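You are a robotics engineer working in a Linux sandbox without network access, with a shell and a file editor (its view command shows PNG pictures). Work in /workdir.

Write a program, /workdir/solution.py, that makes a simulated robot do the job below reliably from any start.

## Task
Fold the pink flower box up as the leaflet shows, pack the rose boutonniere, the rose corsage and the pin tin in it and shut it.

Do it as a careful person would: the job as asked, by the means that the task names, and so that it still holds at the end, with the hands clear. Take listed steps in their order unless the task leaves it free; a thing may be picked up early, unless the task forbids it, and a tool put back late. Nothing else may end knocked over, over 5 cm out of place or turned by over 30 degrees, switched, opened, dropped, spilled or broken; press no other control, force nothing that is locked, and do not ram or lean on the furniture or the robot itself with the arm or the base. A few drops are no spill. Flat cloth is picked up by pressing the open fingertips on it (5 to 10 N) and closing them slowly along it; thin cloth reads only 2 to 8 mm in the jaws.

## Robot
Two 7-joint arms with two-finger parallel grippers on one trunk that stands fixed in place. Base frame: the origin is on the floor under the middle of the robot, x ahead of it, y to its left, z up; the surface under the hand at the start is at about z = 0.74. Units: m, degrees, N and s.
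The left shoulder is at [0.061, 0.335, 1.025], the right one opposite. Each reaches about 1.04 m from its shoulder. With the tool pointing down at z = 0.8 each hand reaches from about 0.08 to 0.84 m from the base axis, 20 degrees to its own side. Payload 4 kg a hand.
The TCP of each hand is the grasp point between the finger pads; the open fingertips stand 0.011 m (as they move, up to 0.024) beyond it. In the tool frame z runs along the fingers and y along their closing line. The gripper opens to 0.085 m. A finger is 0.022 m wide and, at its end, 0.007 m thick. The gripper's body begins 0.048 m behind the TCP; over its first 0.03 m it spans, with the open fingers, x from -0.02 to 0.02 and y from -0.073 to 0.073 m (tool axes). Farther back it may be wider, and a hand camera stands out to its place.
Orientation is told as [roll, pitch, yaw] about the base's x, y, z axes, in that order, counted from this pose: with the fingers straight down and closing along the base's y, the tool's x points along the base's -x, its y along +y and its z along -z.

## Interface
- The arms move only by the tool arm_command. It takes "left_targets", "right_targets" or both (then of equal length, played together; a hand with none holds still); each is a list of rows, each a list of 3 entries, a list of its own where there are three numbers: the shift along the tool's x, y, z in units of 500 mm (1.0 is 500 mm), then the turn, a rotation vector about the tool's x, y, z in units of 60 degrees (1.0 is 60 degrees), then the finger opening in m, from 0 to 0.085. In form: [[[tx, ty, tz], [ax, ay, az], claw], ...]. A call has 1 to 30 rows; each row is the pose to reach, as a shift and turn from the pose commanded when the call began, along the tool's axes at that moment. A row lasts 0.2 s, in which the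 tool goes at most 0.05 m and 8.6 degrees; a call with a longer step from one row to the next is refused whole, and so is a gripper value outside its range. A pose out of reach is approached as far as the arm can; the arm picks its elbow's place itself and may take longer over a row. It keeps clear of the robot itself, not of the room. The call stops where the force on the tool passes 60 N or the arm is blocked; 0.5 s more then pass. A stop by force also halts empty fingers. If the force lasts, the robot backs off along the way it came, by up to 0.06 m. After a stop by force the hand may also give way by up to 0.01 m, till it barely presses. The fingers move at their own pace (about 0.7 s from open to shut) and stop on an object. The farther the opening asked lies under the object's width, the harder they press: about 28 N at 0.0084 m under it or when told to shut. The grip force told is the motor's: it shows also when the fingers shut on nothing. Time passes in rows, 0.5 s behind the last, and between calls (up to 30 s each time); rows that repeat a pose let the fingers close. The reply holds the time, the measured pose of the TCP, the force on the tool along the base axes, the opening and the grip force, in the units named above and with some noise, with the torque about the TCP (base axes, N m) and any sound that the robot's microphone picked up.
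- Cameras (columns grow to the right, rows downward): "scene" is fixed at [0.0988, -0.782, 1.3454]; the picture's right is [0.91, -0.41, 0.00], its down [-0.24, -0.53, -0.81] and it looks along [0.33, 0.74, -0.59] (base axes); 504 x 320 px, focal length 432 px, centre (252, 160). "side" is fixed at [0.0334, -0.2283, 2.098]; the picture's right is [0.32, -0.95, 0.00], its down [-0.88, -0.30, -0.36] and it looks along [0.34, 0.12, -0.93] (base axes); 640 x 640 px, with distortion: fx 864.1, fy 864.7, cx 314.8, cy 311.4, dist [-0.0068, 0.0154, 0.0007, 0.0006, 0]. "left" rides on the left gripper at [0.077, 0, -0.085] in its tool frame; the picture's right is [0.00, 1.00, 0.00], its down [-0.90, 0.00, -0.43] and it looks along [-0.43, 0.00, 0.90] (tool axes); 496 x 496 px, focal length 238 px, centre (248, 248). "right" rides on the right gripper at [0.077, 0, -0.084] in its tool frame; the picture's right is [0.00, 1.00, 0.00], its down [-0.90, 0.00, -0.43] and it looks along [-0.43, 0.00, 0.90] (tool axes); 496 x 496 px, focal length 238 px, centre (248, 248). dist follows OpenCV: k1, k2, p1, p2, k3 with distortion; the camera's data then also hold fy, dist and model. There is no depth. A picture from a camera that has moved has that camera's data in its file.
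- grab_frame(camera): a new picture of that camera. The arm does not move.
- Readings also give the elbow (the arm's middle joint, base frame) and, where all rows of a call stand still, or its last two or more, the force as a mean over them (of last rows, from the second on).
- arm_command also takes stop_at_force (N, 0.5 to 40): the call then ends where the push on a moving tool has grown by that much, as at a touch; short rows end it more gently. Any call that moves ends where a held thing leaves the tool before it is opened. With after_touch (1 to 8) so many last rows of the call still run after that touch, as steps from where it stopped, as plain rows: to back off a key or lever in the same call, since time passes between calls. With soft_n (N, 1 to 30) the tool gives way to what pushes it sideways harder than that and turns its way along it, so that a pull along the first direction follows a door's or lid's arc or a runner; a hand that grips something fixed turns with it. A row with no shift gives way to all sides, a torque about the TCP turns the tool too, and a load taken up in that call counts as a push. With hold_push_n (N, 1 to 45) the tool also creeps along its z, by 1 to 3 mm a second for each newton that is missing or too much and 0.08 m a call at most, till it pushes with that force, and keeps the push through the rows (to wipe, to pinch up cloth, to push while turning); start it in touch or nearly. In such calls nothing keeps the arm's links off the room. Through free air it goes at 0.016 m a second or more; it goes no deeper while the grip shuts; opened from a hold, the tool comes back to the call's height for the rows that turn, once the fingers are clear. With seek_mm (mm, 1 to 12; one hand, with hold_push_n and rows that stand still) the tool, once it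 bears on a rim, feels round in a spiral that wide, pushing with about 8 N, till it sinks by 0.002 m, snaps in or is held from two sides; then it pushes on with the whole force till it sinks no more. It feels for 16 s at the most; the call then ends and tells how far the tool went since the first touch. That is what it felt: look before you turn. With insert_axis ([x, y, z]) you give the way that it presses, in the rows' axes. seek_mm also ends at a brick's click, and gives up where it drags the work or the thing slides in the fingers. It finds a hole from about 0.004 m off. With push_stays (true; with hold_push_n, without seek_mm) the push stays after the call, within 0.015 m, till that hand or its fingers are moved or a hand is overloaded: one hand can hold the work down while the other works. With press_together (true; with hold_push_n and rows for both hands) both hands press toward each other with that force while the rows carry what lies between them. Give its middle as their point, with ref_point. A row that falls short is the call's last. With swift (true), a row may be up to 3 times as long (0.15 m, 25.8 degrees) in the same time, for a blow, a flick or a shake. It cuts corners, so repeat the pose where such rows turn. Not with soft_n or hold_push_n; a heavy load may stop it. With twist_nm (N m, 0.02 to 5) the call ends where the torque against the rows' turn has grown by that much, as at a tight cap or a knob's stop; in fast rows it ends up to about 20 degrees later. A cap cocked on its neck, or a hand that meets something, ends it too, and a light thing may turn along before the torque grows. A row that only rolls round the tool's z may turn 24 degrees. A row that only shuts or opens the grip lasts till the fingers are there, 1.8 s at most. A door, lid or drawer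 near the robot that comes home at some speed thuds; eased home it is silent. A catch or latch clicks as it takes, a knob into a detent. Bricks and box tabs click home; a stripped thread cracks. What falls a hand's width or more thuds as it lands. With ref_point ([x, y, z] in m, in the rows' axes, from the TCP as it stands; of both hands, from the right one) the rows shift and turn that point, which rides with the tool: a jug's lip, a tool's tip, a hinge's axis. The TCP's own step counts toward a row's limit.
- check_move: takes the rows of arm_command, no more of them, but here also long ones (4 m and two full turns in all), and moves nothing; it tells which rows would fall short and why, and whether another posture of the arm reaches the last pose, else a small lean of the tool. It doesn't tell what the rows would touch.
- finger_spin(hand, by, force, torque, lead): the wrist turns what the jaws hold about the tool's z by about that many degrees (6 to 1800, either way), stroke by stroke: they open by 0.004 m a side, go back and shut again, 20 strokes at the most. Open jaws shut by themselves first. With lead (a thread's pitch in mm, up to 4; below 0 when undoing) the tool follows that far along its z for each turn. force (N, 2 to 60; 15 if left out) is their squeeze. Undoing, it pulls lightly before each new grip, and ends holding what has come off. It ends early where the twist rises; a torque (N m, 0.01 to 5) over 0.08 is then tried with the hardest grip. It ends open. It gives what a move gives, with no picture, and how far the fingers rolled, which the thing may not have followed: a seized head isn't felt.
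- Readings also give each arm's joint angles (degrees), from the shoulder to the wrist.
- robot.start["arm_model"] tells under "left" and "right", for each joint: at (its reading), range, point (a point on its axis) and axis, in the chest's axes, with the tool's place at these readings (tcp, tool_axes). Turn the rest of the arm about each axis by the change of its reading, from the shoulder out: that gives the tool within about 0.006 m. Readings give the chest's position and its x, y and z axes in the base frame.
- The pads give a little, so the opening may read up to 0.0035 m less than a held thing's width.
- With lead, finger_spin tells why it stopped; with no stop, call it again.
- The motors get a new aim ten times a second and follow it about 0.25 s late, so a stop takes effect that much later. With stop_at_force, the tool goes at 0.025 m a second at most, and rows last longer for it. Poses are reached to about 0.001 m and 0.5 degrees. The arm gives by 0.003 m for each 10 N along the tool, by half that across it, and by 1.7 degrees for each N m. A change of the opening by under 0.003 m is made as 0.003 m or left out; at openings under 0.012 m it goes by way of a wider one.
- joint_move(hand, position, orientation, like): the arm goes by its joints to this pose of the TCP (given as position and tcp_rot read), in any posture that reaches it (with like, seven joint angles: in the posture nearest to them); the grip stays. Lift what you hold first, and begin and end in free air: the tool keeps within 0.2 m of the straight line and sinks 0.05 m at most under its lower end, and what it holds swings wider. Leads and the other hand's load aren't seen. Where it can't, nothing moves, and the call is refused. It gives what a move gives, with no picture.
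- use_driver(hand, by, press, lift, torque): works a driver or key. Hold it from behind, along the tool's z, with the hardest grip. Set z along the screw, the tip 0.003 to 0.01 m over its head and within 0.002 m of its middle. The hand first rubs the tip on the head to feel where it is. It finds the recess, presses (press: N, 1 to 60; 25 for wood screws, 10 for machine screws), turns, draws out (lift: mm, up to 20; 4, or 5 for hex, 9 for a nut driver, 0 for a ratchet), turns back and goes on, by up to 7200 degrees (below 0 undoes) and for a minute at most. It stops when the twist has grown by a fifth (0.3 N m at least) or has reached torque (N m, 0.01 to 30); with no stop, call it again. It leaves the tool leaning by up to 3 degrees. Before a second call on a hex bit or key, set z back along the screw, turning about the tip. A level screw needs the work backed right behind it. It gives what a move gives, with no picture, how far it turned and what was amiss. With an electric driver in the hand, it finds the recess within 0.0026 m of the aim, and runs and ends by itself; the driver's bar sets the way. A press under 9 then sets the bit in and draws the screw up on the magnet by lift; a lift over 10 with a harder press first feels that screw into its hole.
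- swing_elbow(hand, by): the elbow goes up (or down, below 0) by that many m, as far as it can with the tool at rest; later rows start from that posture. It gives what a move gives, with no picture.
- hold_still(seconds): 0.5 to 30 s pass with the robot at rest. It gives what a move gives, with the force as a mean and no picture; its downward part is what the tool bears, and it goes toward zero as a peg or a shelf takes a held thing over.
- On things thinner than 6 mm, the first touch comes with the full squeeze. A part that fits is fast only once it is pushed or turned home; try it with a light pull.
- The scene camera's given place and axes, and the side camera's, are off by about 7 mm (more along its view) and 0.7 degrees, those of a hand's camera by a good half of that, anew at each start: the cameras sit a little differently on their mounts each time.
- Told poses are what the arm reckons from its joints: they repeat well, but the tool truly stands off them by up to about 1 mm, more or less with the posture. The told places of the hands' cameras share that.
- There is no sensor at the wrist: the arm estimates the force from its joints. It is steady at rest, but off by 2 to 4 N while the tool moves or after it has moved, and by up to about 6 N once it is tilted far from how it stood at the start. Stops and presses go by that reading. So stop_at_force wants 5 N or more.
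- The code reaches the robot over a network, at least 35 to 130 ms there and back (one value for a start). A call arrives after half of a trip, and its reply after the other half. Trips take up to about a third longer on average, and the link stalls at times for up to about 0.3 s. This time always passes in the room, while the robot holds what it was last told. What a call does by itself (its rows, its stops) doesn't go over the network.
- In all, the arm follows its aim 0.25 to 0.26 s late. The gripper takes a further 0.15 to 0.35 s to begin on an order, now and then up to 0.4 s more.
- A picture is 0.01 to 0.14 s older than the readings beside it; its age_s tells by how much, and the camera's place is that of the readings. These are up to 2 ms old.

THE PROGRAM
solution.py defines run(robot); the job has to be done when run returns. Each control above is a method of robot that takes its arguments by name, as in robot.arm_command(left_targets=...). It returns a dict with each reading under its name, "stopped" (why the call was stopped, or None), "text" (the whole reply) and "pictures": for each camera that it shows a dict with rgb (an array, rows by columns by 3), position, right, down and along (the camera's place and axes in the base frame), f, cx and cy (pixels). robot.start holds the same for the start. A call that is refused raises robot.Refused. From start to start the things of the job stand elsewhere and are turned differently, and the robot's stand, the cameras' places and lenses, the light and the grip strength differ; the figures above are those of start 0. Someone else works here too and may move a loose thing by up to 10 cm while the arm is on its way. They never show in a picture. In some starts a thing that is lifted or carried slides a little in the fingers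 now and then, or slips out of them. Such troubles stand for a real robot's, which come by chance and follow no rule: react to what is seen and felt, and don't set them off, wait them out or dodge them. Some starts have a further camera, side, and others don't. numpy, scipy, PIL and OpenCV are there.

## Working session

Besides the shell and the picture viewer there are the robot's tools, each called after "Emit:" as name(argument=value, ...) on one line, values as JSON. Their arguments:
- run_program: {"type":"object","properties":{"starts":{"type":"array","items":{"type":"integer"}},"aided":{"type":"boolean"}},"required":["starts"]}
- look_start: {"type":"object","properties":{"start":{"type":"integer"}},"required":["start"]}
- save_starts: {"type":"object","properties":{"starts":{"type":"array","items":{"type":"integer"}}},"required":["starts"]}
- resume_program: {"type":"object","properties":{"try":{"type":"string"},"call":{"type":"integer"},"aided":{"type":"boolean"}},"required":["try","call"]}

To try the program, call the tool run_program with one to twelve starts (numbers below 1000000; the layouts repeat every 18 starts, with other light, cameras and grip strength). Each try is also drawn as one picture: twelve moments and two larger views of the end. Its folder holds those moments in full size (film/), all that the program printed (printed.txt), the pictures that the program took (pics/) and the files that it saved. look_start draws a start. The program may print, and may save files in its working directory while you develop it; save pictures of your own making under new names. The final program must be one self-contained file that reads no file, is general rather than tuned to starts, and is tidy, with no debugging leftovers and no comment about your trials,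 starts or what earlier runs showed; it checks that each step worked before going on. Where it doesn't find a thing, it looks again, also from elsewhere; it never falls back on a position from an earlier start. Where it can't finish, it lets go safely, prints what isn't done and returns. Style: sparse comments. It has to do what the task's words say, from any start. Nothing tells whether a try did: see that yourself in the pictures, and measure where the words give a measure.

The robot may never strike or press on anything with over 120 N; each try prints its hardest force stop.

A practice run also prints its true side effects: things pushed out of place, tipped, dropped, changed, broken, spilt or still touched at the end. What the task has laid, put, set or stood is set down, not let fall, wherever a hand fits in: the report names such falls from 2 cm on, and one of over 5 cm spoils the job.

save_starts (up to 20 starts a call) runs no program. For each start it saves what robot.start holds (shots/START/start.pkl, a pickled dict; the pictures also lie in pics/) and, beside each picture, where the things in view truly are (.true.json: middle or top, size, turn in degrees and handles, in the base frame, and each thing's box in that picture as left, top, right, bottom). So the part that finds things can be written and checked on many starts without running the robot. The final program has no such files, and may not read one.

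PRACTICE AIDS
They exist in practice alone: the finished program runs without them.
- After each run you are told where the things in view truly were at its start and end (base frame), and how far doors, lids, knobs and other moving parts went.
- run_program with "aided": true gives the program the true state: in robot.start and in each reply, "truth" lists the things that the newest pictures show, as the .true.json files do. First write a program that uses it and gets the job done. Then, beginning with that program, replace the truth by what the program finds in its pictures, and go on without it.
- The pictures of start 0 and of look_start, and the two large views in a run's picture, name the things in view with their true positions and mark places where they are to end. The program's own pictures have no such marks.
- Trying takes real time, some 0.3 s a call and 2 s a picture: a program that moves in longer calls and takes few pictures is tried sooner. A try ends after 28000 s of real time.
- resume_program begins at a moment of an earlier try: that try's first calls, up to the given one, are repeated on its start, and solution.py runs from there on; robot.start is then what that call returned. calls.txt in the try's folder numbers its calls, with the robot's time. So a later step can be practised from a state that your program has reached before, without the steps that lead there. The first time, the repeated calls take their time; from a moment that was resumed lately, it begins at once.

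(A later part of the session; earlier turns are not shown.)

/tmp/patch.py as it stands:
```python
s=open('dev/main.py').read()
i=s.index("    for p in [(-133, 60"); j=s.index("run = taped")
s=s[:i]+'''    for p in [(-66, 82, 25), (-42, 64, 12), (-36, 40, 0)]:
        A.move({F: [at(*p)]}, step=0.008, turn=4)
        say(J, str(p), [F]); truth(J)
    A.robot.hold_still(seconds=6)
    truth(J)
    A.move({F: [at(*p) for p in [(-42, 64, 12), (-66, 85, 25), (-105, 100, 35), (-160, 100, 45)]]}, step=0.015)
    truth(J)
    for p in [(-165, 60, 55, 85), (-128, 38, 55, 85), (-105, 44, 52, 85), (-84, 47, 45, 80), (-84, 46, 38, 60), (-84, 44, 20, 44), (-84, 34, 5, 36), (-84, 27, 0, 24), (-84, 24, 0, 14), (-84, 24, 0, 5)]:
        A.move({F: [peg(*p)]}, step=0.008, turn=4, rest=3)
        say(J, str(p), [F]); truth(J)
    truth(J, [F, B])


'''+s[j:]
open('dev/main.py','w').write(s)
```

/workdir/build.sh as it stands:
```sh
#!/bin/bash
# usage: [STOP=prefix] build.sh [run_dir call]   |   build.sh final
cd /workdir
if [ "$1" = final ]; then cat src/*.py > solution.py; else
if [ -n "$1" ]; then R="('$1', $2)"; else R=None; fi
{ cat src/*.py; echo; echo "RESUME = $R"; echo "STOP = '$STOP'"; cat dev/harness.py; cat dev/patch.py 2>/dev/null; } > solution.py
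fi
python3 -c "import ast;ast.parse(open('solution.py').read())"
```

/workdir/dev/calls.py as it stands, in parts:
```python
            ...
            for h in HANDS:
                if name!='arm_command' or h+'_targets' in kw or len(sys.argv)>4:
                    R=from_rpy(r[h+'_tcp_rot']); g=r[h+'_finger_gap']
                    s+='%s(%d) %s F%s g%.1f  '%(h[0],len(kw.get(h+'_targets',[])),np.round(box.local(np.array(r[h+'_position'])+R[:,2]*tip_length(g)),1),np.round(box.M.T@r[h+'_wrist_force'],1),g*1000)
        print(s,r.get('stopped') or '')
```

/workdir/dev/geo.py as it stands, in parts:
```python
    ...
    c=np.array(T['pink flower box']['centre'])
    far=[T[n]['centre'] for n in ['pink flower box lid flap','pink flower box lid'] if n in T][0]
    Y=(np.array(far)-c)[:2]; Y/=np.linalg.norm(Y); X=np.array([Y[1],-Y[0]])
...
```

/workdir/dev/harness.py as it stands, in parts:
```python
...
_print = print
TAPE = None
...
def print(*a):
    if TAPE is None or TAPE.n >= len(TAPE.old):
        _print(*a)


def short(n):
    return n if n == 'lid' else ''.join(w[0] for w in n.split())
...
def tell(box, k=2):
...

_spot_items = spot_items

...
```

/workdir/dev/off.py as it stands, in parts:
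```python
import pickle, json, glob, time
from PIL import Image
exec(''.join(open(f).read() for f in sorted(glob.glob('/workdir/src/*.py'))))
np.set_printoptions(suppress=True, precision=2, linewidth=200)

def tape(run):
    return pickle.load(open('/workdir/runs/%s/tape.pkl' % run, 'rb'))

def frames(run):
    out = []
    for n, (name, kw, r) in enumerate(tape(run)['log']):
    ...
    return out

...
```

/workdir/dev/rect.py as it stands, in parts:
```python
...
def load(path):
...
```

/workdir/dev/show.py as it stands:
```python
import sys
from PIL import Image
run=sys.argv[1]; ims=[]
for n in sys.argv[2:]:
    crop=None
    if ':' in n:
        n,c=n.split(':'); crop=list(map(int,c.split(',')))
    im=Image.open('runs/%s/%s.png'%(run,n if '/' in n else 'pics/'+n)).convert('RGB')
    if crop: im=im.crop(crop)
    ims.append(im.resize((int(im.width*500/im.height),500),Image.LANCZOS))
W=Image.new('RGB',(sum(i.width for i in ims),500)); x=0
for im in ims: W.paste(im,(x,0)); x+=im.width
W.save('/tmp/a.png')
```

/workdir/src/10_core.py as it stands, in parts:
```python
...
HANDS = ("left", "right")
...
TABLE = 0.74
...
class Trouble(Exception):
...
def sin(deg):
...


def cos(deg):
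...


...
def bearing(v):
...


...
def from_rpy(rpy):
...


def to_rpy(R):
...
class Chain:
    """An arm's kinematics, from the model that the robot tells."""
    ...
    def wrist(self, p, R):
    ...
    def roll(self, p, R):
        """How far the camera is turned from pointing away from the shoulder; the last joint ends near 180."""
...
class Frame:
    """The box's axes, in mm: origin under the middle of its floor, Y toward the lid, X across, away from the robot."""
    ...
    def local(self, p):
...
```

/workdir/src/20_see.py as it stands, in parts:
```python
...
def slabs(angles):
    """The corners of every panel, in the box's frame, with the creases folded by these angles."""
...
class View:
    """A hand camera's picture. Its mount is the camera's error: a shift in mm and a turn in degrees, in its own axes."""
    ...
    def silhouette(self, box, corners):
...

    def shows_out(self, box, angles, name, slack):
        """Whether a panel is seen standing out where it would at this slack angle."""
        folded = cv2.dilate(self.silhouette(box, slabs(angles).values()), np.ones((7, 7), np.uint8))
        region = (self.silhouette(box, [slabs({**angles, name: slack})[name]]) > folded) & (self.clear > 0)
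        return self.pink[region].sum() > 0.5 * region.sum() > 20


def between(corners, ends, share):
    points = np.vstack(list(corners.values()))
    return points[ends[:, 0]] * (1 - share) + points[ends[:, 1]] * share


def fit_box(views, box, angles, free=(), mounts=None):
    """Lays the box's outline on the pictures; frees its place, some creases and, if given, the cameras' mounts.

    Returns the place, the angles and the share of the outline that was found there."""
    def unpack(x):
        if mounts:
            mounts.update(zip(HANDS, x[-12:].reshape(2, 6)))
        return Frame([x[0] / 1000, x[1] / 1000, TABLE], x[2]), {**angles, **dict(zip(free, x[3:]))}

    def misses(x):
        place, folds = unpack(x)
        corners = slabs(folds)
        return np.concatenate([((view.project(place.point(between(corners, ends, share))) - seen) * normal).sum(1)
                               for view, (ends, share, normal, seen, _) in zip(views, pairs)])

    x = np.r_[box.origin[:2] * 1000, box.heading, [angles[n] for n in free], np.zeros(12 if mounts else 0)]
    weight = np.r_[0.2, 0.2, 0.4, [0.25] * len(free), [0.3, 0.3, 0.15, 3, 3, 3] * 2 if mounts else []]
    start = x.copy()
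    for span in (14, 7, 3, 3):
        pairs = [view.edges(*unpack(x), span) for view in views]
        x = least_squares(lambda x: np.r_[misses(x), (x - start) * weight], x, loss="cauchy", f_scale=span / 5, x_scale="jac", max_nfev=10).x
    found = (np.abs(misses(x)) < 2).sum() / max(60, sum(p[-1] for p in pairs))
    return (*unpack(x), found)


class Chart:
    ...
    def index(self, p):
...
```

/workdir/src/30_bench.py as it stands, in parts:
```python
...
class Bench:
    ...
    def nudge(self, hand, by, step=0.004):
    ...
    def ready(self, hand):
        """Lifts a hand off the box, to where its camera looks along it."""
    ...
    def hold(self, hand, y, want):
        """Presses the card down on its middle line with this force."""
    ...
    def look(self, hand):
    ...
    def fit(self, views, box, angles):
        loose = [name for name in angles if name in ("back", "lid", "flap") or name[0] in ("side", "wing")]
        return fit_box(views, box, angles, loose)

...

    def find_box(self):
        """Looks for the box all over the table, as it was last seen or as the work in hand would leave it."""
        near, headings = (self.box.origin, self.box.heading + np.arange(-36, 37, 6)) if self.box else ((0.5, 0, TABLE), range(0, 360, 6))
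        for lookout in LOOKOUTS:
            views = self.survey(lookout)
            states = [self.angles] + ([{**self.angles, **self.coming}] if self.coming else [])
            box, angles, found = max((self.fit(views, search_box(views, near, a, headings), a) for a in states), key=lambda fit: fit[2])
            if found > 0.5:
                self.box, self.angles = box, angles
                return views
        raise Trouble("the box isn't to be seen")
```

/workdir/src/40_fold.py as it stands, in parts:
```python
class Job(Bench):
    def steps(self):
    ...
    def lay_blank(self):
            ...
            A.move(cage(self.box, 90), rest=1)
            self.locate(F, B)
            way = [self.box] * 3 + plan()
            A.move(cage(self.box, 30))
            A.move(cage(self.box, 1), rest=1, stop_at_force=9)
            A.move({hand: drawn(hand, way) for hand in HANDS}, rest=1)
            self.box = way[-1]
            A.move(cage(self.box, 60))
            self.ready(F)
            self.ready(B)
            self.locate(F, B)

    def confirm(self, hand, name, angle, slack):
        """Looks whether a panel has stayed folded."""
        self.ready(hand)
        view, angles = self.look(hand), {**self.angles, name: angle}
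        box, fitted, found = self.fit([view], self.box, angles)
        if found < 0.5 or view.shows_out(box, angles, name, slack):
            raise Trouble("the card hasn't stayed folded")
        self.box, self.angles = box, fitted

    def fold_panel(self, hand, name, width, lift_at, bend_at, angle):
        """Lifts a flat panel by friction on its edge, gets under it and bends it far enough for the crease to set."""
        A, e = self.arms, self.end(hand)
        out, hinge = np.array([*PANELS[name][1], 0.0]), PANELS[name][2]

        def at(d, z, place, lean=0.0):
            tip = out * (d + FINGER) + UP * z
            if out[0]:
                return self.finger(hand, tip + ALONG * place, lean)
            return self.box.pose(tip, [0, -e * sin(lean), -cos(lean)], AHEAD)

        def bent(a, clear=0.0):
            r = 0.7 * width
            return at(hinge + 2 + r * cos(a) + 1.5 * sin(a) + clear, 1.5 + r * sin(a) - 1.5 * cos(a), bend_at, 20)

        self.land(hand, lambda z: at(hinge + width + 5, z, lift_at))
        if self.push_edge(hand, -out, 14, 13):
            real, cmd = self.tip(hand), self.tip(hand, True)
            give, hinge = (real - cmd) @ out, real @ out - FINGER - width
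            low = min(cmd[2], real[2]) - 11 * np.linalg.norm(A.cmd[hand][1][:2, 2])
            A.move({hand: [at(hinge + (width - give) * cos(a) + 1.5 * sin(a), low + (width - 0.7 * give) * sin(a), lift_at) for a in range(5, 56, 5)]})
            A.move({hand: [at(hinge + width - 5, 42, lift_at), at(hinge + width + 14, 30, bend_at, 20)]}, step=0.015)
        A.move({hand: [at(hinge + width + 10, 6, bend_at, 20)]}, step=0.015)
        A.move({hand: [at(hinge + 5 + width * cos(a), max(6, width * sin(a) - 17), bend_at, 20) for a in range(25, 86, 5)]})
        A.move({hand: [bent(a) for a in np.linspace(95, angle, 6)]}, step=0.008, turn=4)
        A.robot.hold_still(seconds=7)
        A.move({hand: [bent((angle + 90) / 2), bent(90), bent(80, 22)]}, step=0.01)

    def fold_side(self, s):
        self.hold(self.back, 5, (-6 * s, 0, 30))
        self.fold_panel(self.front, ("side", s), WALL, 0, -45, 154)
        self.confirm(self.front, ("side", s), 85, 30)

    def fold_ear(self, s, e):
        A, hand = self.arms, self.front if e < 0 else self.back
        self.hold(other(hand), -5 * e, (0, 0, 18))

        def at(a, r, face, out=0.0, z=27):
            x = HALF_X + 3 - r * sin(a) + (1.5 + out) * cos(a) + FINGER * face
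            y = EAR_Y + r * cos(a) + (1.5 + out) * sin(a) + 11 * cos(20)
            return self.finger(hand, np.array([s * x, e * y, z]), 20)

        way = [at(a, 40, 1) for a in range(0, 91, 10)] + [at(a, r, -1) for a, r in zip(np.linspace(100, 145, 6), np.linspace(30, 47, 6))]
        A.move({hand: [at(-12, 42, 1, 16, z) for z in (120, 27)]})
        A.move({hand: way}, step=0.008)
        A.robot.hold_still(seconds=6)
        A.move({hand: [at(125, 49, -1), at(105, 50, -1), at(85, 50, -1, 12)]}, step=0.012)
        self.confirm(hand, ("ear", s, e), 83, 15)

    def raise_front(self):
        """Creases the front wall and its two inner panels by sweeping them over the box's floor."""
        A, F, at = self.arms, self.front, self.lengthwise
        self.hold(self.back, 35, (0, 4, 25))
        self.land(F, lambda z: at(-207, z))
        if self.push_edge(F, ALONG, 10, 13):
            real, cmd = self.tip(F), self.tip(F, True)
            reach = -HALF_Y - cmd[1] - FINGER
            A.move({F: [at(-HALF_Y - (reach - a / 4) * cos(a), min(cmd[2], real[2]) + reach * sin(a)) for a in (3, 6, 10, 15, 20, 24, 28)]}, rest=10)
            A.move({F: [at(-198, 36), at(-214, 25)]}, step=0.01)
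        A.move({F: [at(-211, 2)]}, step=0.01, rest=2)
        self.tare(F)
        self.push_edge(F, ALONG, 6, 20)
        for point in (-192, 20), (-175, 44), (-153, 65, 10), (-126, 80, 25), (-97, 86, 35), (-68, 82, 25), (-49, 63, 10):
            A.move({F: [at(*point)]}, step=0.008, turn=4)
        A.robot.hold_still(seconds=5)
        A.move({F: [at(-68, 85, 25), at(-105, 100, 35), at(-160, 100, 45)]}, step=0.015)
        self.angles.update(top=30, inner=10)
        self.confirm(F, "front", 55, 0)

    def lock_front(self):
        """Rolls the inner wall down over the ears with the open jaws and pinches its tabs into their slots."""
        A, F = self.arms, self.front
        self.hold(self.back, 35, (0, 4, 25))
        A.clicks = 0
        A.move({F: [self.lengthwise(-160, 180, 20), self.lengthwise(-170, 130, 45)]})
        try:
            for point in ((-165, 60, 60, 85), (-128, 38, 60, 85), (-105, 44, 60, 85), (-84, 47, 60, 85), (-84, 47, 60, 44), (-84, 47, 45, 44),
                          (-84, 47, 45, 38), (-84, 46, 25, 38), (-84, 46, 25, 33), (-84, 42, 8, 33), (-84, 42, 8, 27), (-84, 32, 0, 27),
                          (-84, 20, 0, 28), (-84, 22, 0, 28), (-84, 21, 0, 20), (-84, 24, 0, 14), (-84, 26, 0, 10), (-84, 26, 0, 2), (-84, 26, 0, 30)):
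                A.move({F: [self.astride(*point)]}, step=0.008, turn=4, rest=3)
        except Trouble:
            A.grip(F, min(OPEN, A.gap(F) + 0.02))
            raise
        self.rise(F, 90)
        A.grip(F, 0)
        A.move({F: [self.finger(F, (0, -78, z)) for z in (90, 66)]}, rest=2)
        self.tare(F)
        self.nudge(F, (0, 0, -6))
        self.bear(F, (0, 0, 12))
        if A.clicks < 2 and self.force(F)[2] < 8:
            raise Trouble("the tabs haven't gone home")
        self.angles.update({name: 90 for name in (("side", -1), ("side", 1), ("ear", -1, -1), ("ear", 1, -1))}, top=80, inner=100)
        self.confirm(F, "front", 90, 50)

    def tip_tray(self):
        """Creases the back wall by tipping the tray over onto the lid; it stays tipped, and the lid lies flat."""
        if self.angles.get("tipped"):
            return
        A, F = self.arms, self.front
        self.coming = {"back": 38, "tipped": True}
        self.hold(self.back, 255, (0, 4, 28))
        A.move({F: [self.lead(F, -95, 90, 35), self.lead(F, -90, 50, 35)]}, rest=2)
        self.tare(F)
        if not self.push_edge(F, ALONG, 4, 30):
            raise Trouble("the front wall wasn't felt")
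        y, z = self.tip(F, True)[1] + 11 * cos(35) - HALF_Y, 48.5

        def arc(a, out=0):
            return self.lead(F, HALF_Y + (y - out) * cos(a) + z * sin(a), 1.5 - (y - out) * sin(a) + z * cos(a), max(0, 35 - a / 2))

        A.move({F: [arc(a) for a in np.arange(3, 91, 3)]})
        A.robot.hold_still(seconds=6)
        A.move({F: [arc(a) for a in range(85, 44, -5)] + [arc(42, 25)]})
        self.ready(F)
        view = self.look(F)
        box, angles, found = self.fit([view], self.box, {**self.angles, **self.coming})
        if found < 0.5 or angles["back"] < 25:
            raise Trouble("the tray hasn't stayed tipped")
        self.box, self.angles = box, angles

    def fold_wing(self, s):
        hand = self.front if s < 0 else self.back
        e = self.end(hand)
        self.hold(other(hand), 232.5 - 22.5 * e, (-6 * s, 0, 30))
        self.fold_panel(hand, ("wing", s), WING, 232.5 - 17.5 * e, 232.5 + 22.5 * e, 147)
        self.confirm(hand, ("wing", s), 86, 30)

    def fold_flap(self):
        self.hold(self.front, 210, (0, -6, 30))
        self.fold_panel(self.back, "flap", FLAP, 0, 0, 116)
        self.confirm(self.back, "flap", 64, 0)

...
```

```bash
cd /workdir; cat > dev/t5.py <<'E'
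exec(open('dev/off.py').read())
run='033_start14'
fr={n:(c,p,T) for n,c,p,T in frames(run)}
F=tape(run)['fits']; mounts=F[1][10]
for f in F:
    if f[0] in (178,208,213,218,239,244):
        ns=range(f[0]-f[1]+1,f[0]+1)
        views=[View(fr[n][1],fr[n][0],mounts) for n in ns]
        T={}
        for n in ns: T.update(fr[n][2])
        for dy in (0,0.008,-0.008):
            ang={**f[4],'front':42,'top':46,'inner':20}
            b=Frame(np.array(T['pink flower box']['centre'])*(1,1,0)+(0,dy,TABLE),88.2)
            box,a,found=fit_box(views,b,ang,list(f[5])+['front','inner'])
            print(f[0],dy,box.local(T['pink flower box']['centre'])[:2],round(found,2),round(a['front']),round(a['inner']),T['front wall']['now'],T['inner wall']['now'])
E
python3 dev/t5.py;  python3 dev/show.py 033_start14 213_right 245_left 250_left
```

```text
178 0 [-0.66 -0.62] 0.98 42 3 41.4 5.1
178 0.008 [-0.65 -0.65] 0.97 42 3 41.4 5.1
178 -0.008 [-0.66 -0.58] 0.98 42 3 41.4 5.1
208 0 [-0.99 -1.3 ] 0.99 39 22 41.7 35.7
208 0.008 [-0.99 -1.3 ] 0.99 40 22 41.7 35.7
208 -0.008 [-0.99 -1.3 ] 0.99 39 22 41.7 35.7
213 0 [-0.81  0.54] 0.94 43 34 41.7 35.7
213 0.008 [-0.81  0.54] 0.94 43 34 41.7 35.7
213 -0.008 [-0.81  0.55] 0.94 43 34 41.7 35.7
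218 0 [-0.17  1.03] 0.95 43 34 41.7 35.7
218 0.008 [-0.17  1.01] 0.95 43 34 41.7 35.7
218 -0.008 [-0.16  1.14] 0.95 43 34 41.7 35.7
239 0 [-0.69 -1.3 ] 1.0 41 28 43.0 39.2
239 0.008 [-0.68 -1.32] 1.0 41 28 43.0 39.2
239 -0.008 [-0.68 -1.3 ] 1.0 41 28 43.0 39.2
244 0 [-0.55  0.41] 0.94 44 40 43.0 39.2
244 0.008 [-0.56  0.44] 0.94 44 40 43.0 39.2
244 -0.008 [-0.56  0.44] 0.94 44 40 43.0 39.2
```

View /tmp/a.png

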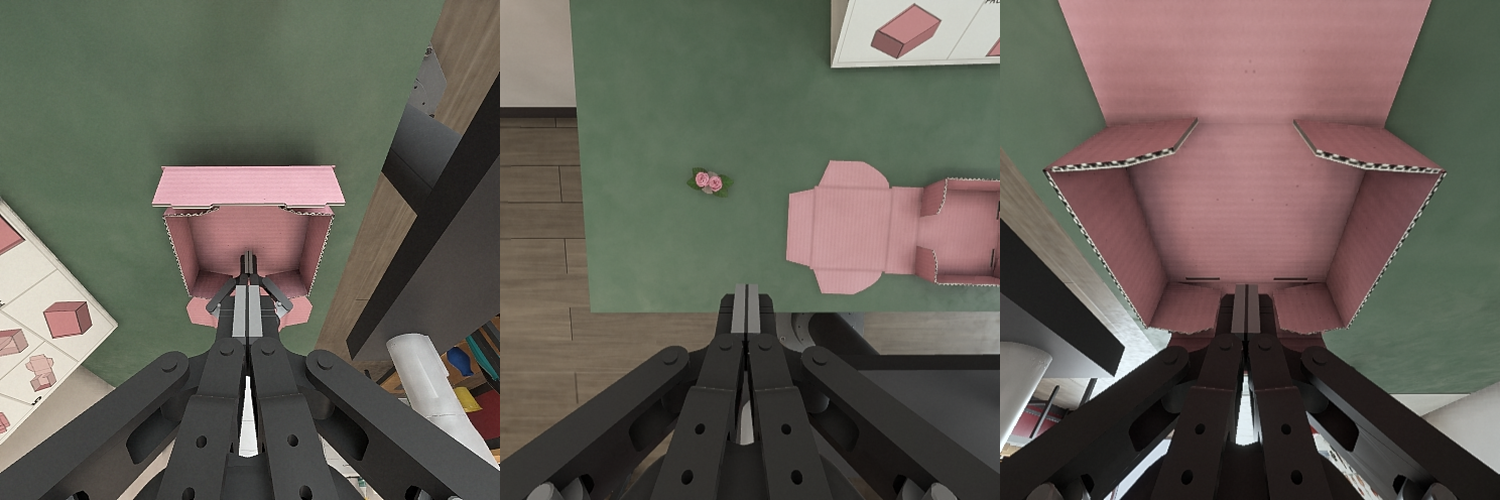

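```bash
cd /workdir; python3 - <<'E'
s=open('src/20_see.py').read()
a=s.index('    def shows_out'); b=s.index('def between')
s=s[:a]+'''    def shows_out(self, box, angles, rival):
        """Whether card is seen where it would stand out at the rival angles."""
        folded = cv2.dilate(self.silhouette(box, slabs(angles).values()), np.ones((7, 7), np.uint8))
        region = (self.silhouette(box, slabs({**angles, **rival}).values()) > folded) & (self.clear > 0)
        return self.pink[region].sum() > 0.5 * region.sum() > 20


'''+s[b:]
open('src/20_see.py','w').write(s)
s=open('src/30_bench.py').read()
s=s.replace('''        loose = [name for name in angles if name in ("back", "lid", "flap") or name[0] in ("side", "wing")]
        return''','''        locked = angles.get("front") == 90
        loose = [name for name in angles if name in ("back", "lid", "flap") or name[0] == "wing"
                 or not locked and (name in ("front", "inner") or name[0] == "side")]
        return''')
s=s.replace('''    def find_box(self):''','''    def confirm(self, hand, folded, slack):
        """Looks whether the creases have stayed at these angles rather than the slack ones."""
        self.ready(hand)
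        angles = {**self.angles, **folded}
        if self.look(hand).shows_out(self.box, angles, slack):
            raise Trouble("the card hasn't stayed as it was folded")
        self.angles = angles

    def find_box(self):''')
open('src/30_bench.py','w').write(s)
s=open('src/40_fold.py').read()
a=s.index('    def confirm('); b=s.index('    def fold_panel')
s=s[:a]+s[b:]
s=s.replace('self.confirm(self.front, ("side", s), 85, 30)','self.confirm(self.front, {("side", s): 85}, {("side", s): 30})')
s=s.replace('self.confirm(hand, ("ear", s, e), 83, 15)','self.confirm(hand, {("ear", s, e): 83}, {("ear", s, e): 10})')
s=s.replace('''        self.angles.update(top=30, inner=10)
        self.confirm(F, "front", 55, 0)''','''        self.confirm(F, {"front": 42, "top": 46, "inner": 15}, {"front": 10, "top": 10, "inner": 0})''')
s=s.replace('''        self.angles.update({name: 90 for name in (("side", -1), ("side", 1), ("ear", -1, -1), ("ear", 1, -1))}, top=80, inner=100)
        self.confirm(F, "front", 90, 50)''','''        square = dict.fromkeys(["front", ("side", -1), ("side", 1), ("ear", -1, -1), ("ear", 1, -1)], 90)
        self.confirm(F, {**square, "top": 80, "inner": 100}, {"front": 45, "top": 46, "inner": 35})''')
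s=s.replace('''        self.ready(F)
        view = self.look(F)
        box, angles, found = self.fit([view], self.box, {**self.angles, **self.coming})
        if found < 0.5 or angles["back"] < 25:
            raise Trouble("the tray hasn't stayed tipped")
        self.box, self.angles = box, angles
''','''        self.confirm(F, self.coming, {"back": 12})
''')
s=s.replace('self.confirm(hand, ("wing", s), 86, 30)','self.confirm(hand, {("wing", s): 86}, {("wing", s): 30})')
s=s.replace('self.confirm(self.back, "flap", 64, 0)','self.confirm(self.back, {"flap": 64}, {"flap": 0})')
s=s.replace('''        self.hold(self.back, 255, (0, 4, 28))
''','''        self.hold(self.back, 255, (0, 4, 28))
''')
open('src/40_fold.py','w').write(s)
s=open('dev/harness.py').read()
s=s.replace('''_spot_items =''','''_shows_out = View.shows_out


def shows_out(self, box, angles, rival):
    folded = cv2.dilate(self.silhouette(box, slabs(angles).values()), np.ones((7, 7), np.uint8))
    region = (self.silhouette(box, slabs({**angles, **rival}).values()) > folded) & (self.clear > 0)
    print('  #%d out %d/%d | T' % (TAPE.n, self.pink[region].sum(), region.sum()), tell(box, 1))
    return _shows_out(self, box, angles, rival)


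View.shows_out = shows_out
_spot_items =''')
open('dev/harness.py','w').write(s)
E
cat > dev/mock.py <<'E'
import sys
exec(open('dev/off.py').read())
class Mock:
    class Refused(Exception): pass
    def __init__(s,start):
        s.start=start; s.r=dict(start); s.t=0; s.n=0; s.pics=0
        s.chain={h:Chain(start,h) for h in HANDS}
        s.P={h:(np.array(start[h+'_position']),from_rpy(start[h+'_tcp_rot'])) for h in HANDS}
        s.g={h:0.085 for h in HANDS}; s.warn=set(); s.step=''
    def reply(s):
        s.n+=1
        r={'stopped':None,'text':'','t':s.t}
        for h in HANDS:
            r[h+'_position']=s.P[h][0]; r[h+'_tcp_rot']=to_rpy(s.P[h][1]); r[h+'_finger_gap']=s.g[h]+(0.008 if s.step.startswith('pack') and s.g[h]>0.001 else 0); r[h+'_wrist_force']=[0,0,0]
        return r
    def arm_command(s,**k):
        new={}
        for h in HANDS:
            rows=k.get(h+'_targets')
            if not rows: continue
            assert len(rows)<=30
            p,R=s.P[h]; lp,lR=p,R
            for t,a,c in rows:
                q=p+R@np.array(t)*0.5; S=R@Rot.from_rotvec(np.array(a)*math.radians(60)).as_matrix()
                assert np.linalg.norm(q-lp)<0.05 and np.degrees(Rot.from_matrix(lR.T@S).magnitude())<8.6
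                e=np.linalg.norm(s.chain[h].wrist(q,S)); ro=s.chain[h].roll(q,S)
                if e>0.722 or e<0.262: s.warn.add((s.step,h,'ext',round(e,2)))
                if abs(ro)>163 and s.n>8: s.warn.add((s.step,h,'roll',round(ro,-1)))
                lp,lR=q,S
            s.P[h]=lp,lR; s.g[h]=c; n=len(rows)
        s.t+=n*0.2+0.65
        return s.reply()
    def joint_move(s,hand,position,orientation,like):
        s.P[hand]=np.array(position),from_rpy(orientation); return s.reply()
    def hold_still(s,seconds): s.t+=seconds; return s.reply()
    def grab_frame(s,camera): s.pics+=1; return {'pictures':s.start['pictures']}
GOAL={2:(0.45,0.08,-90),16:(0.48,0.18,-96),6:(0.39,0,90)}
for st in range(18):
    start=pickle.load(open('shots/%d/start.pkl'%st,'rb'))
    T={}
    for f in glob.glob(f'shots/{st}/pics/*.true.json'): T.update({t['name']:t for t in json.load(open(f))['things']})
    b=T['pink flower box']; l=T.get('pink flower box lid') or T.get('pink flower box back wall')
    box0=Frame([*b['centre'][:2],TABLE],bearing(np.array(l['centre'])-b['centre']))
    m=Mock(start)
    search_box=lambda views,near,a,h: box0 if J.box is None else J.box
    fit_box=lambda v,box,a,free=(),mounts=None:(box,a,1.0)
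    View.shows_out=lambda *a:False
    View.__init__=lambda *a:None
    class Ground:
        def __init__(s,*a): s.edge=min(0.36,box0.origin[0]-0.16)
        def room(s,p): return np.full(np.shape(p)[:-1],100.)
    def spot_items(v,box,a,item):
        t=T[item.name]; return [(np.array([*t['centre'][:2],TABLE]),np.array([cos(t['yaw']),sin(t['yaw']),0]))]
    Job.push_edge=lambda s,h,i,n,f:(s.nudge(h,i*5),True)[1]
    Job.bear=lambda *a:None
    Job.force=lambda *a:np.array([0,0,10.])
    J=Job(m)
    for name,step in J.steps():
        m.step=name; step()
    print(st,J.box.origin[:2],round(J.box.heading),m.n,m.pics,round(m.t),sorted(m.warn))
E
python3 dev/mock.py
```

```text
0 [ 0.45 -0.06] 90 306 65 651 []
1 [ 0.47 -0.06] 90 306 65 656 []
2 [0.47 0.06] -90 307 65 660 []
3 [ 0.47 -0.06] 90 306 65 654 []
4 [ 0.45 -0.06] 90 306 65 651 []
5 [0.45 0.06] -90 306 65 658 []
6 [ 0.45 -0.06] 90 306 65 654 []
7 [ 0.45 -0.06] 90 307 65 656 []
8 [ 0.45 -0.06] 90 306 65 652 []
9 [ 0.45 -0.06] 90 307 65 655 []
10 [ 0.46 -0.06] 90 307 65 658 []
11 [ 0.47 -0.06] 90 306 65 652 []
12 [0.45 0.06] -90 306 65 661 []
13 [ 0.44 -0.07] 98 293 61 630 []
14 [ 0.47 -0.06] 90 307 65 659 []
15 [ 0.47 -0.06] 90 306 65 654 []
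16 [0.47 0.06] -90 307 65 662 []
17 [0.47 0.06] -90 306 65 663 []
```

```bash
cd /workdir; python3 - <<'E'
s=open('dev/harness.py').read()
s=s.replace('''        _print(*a)


def short''','''        with open('log.txt', 'a') as f:
            _print(*a, file=f)
        if str(a[0]).startswith(('Trouble', 'Not', 'The box', '   items')):
            _print('#%d' % TAPE.n, *[str(x)[:130] for x in a])


def short''')
open('dev/harness.py','w').write(s)
E
./build.sh
```

```text
(no output)
```

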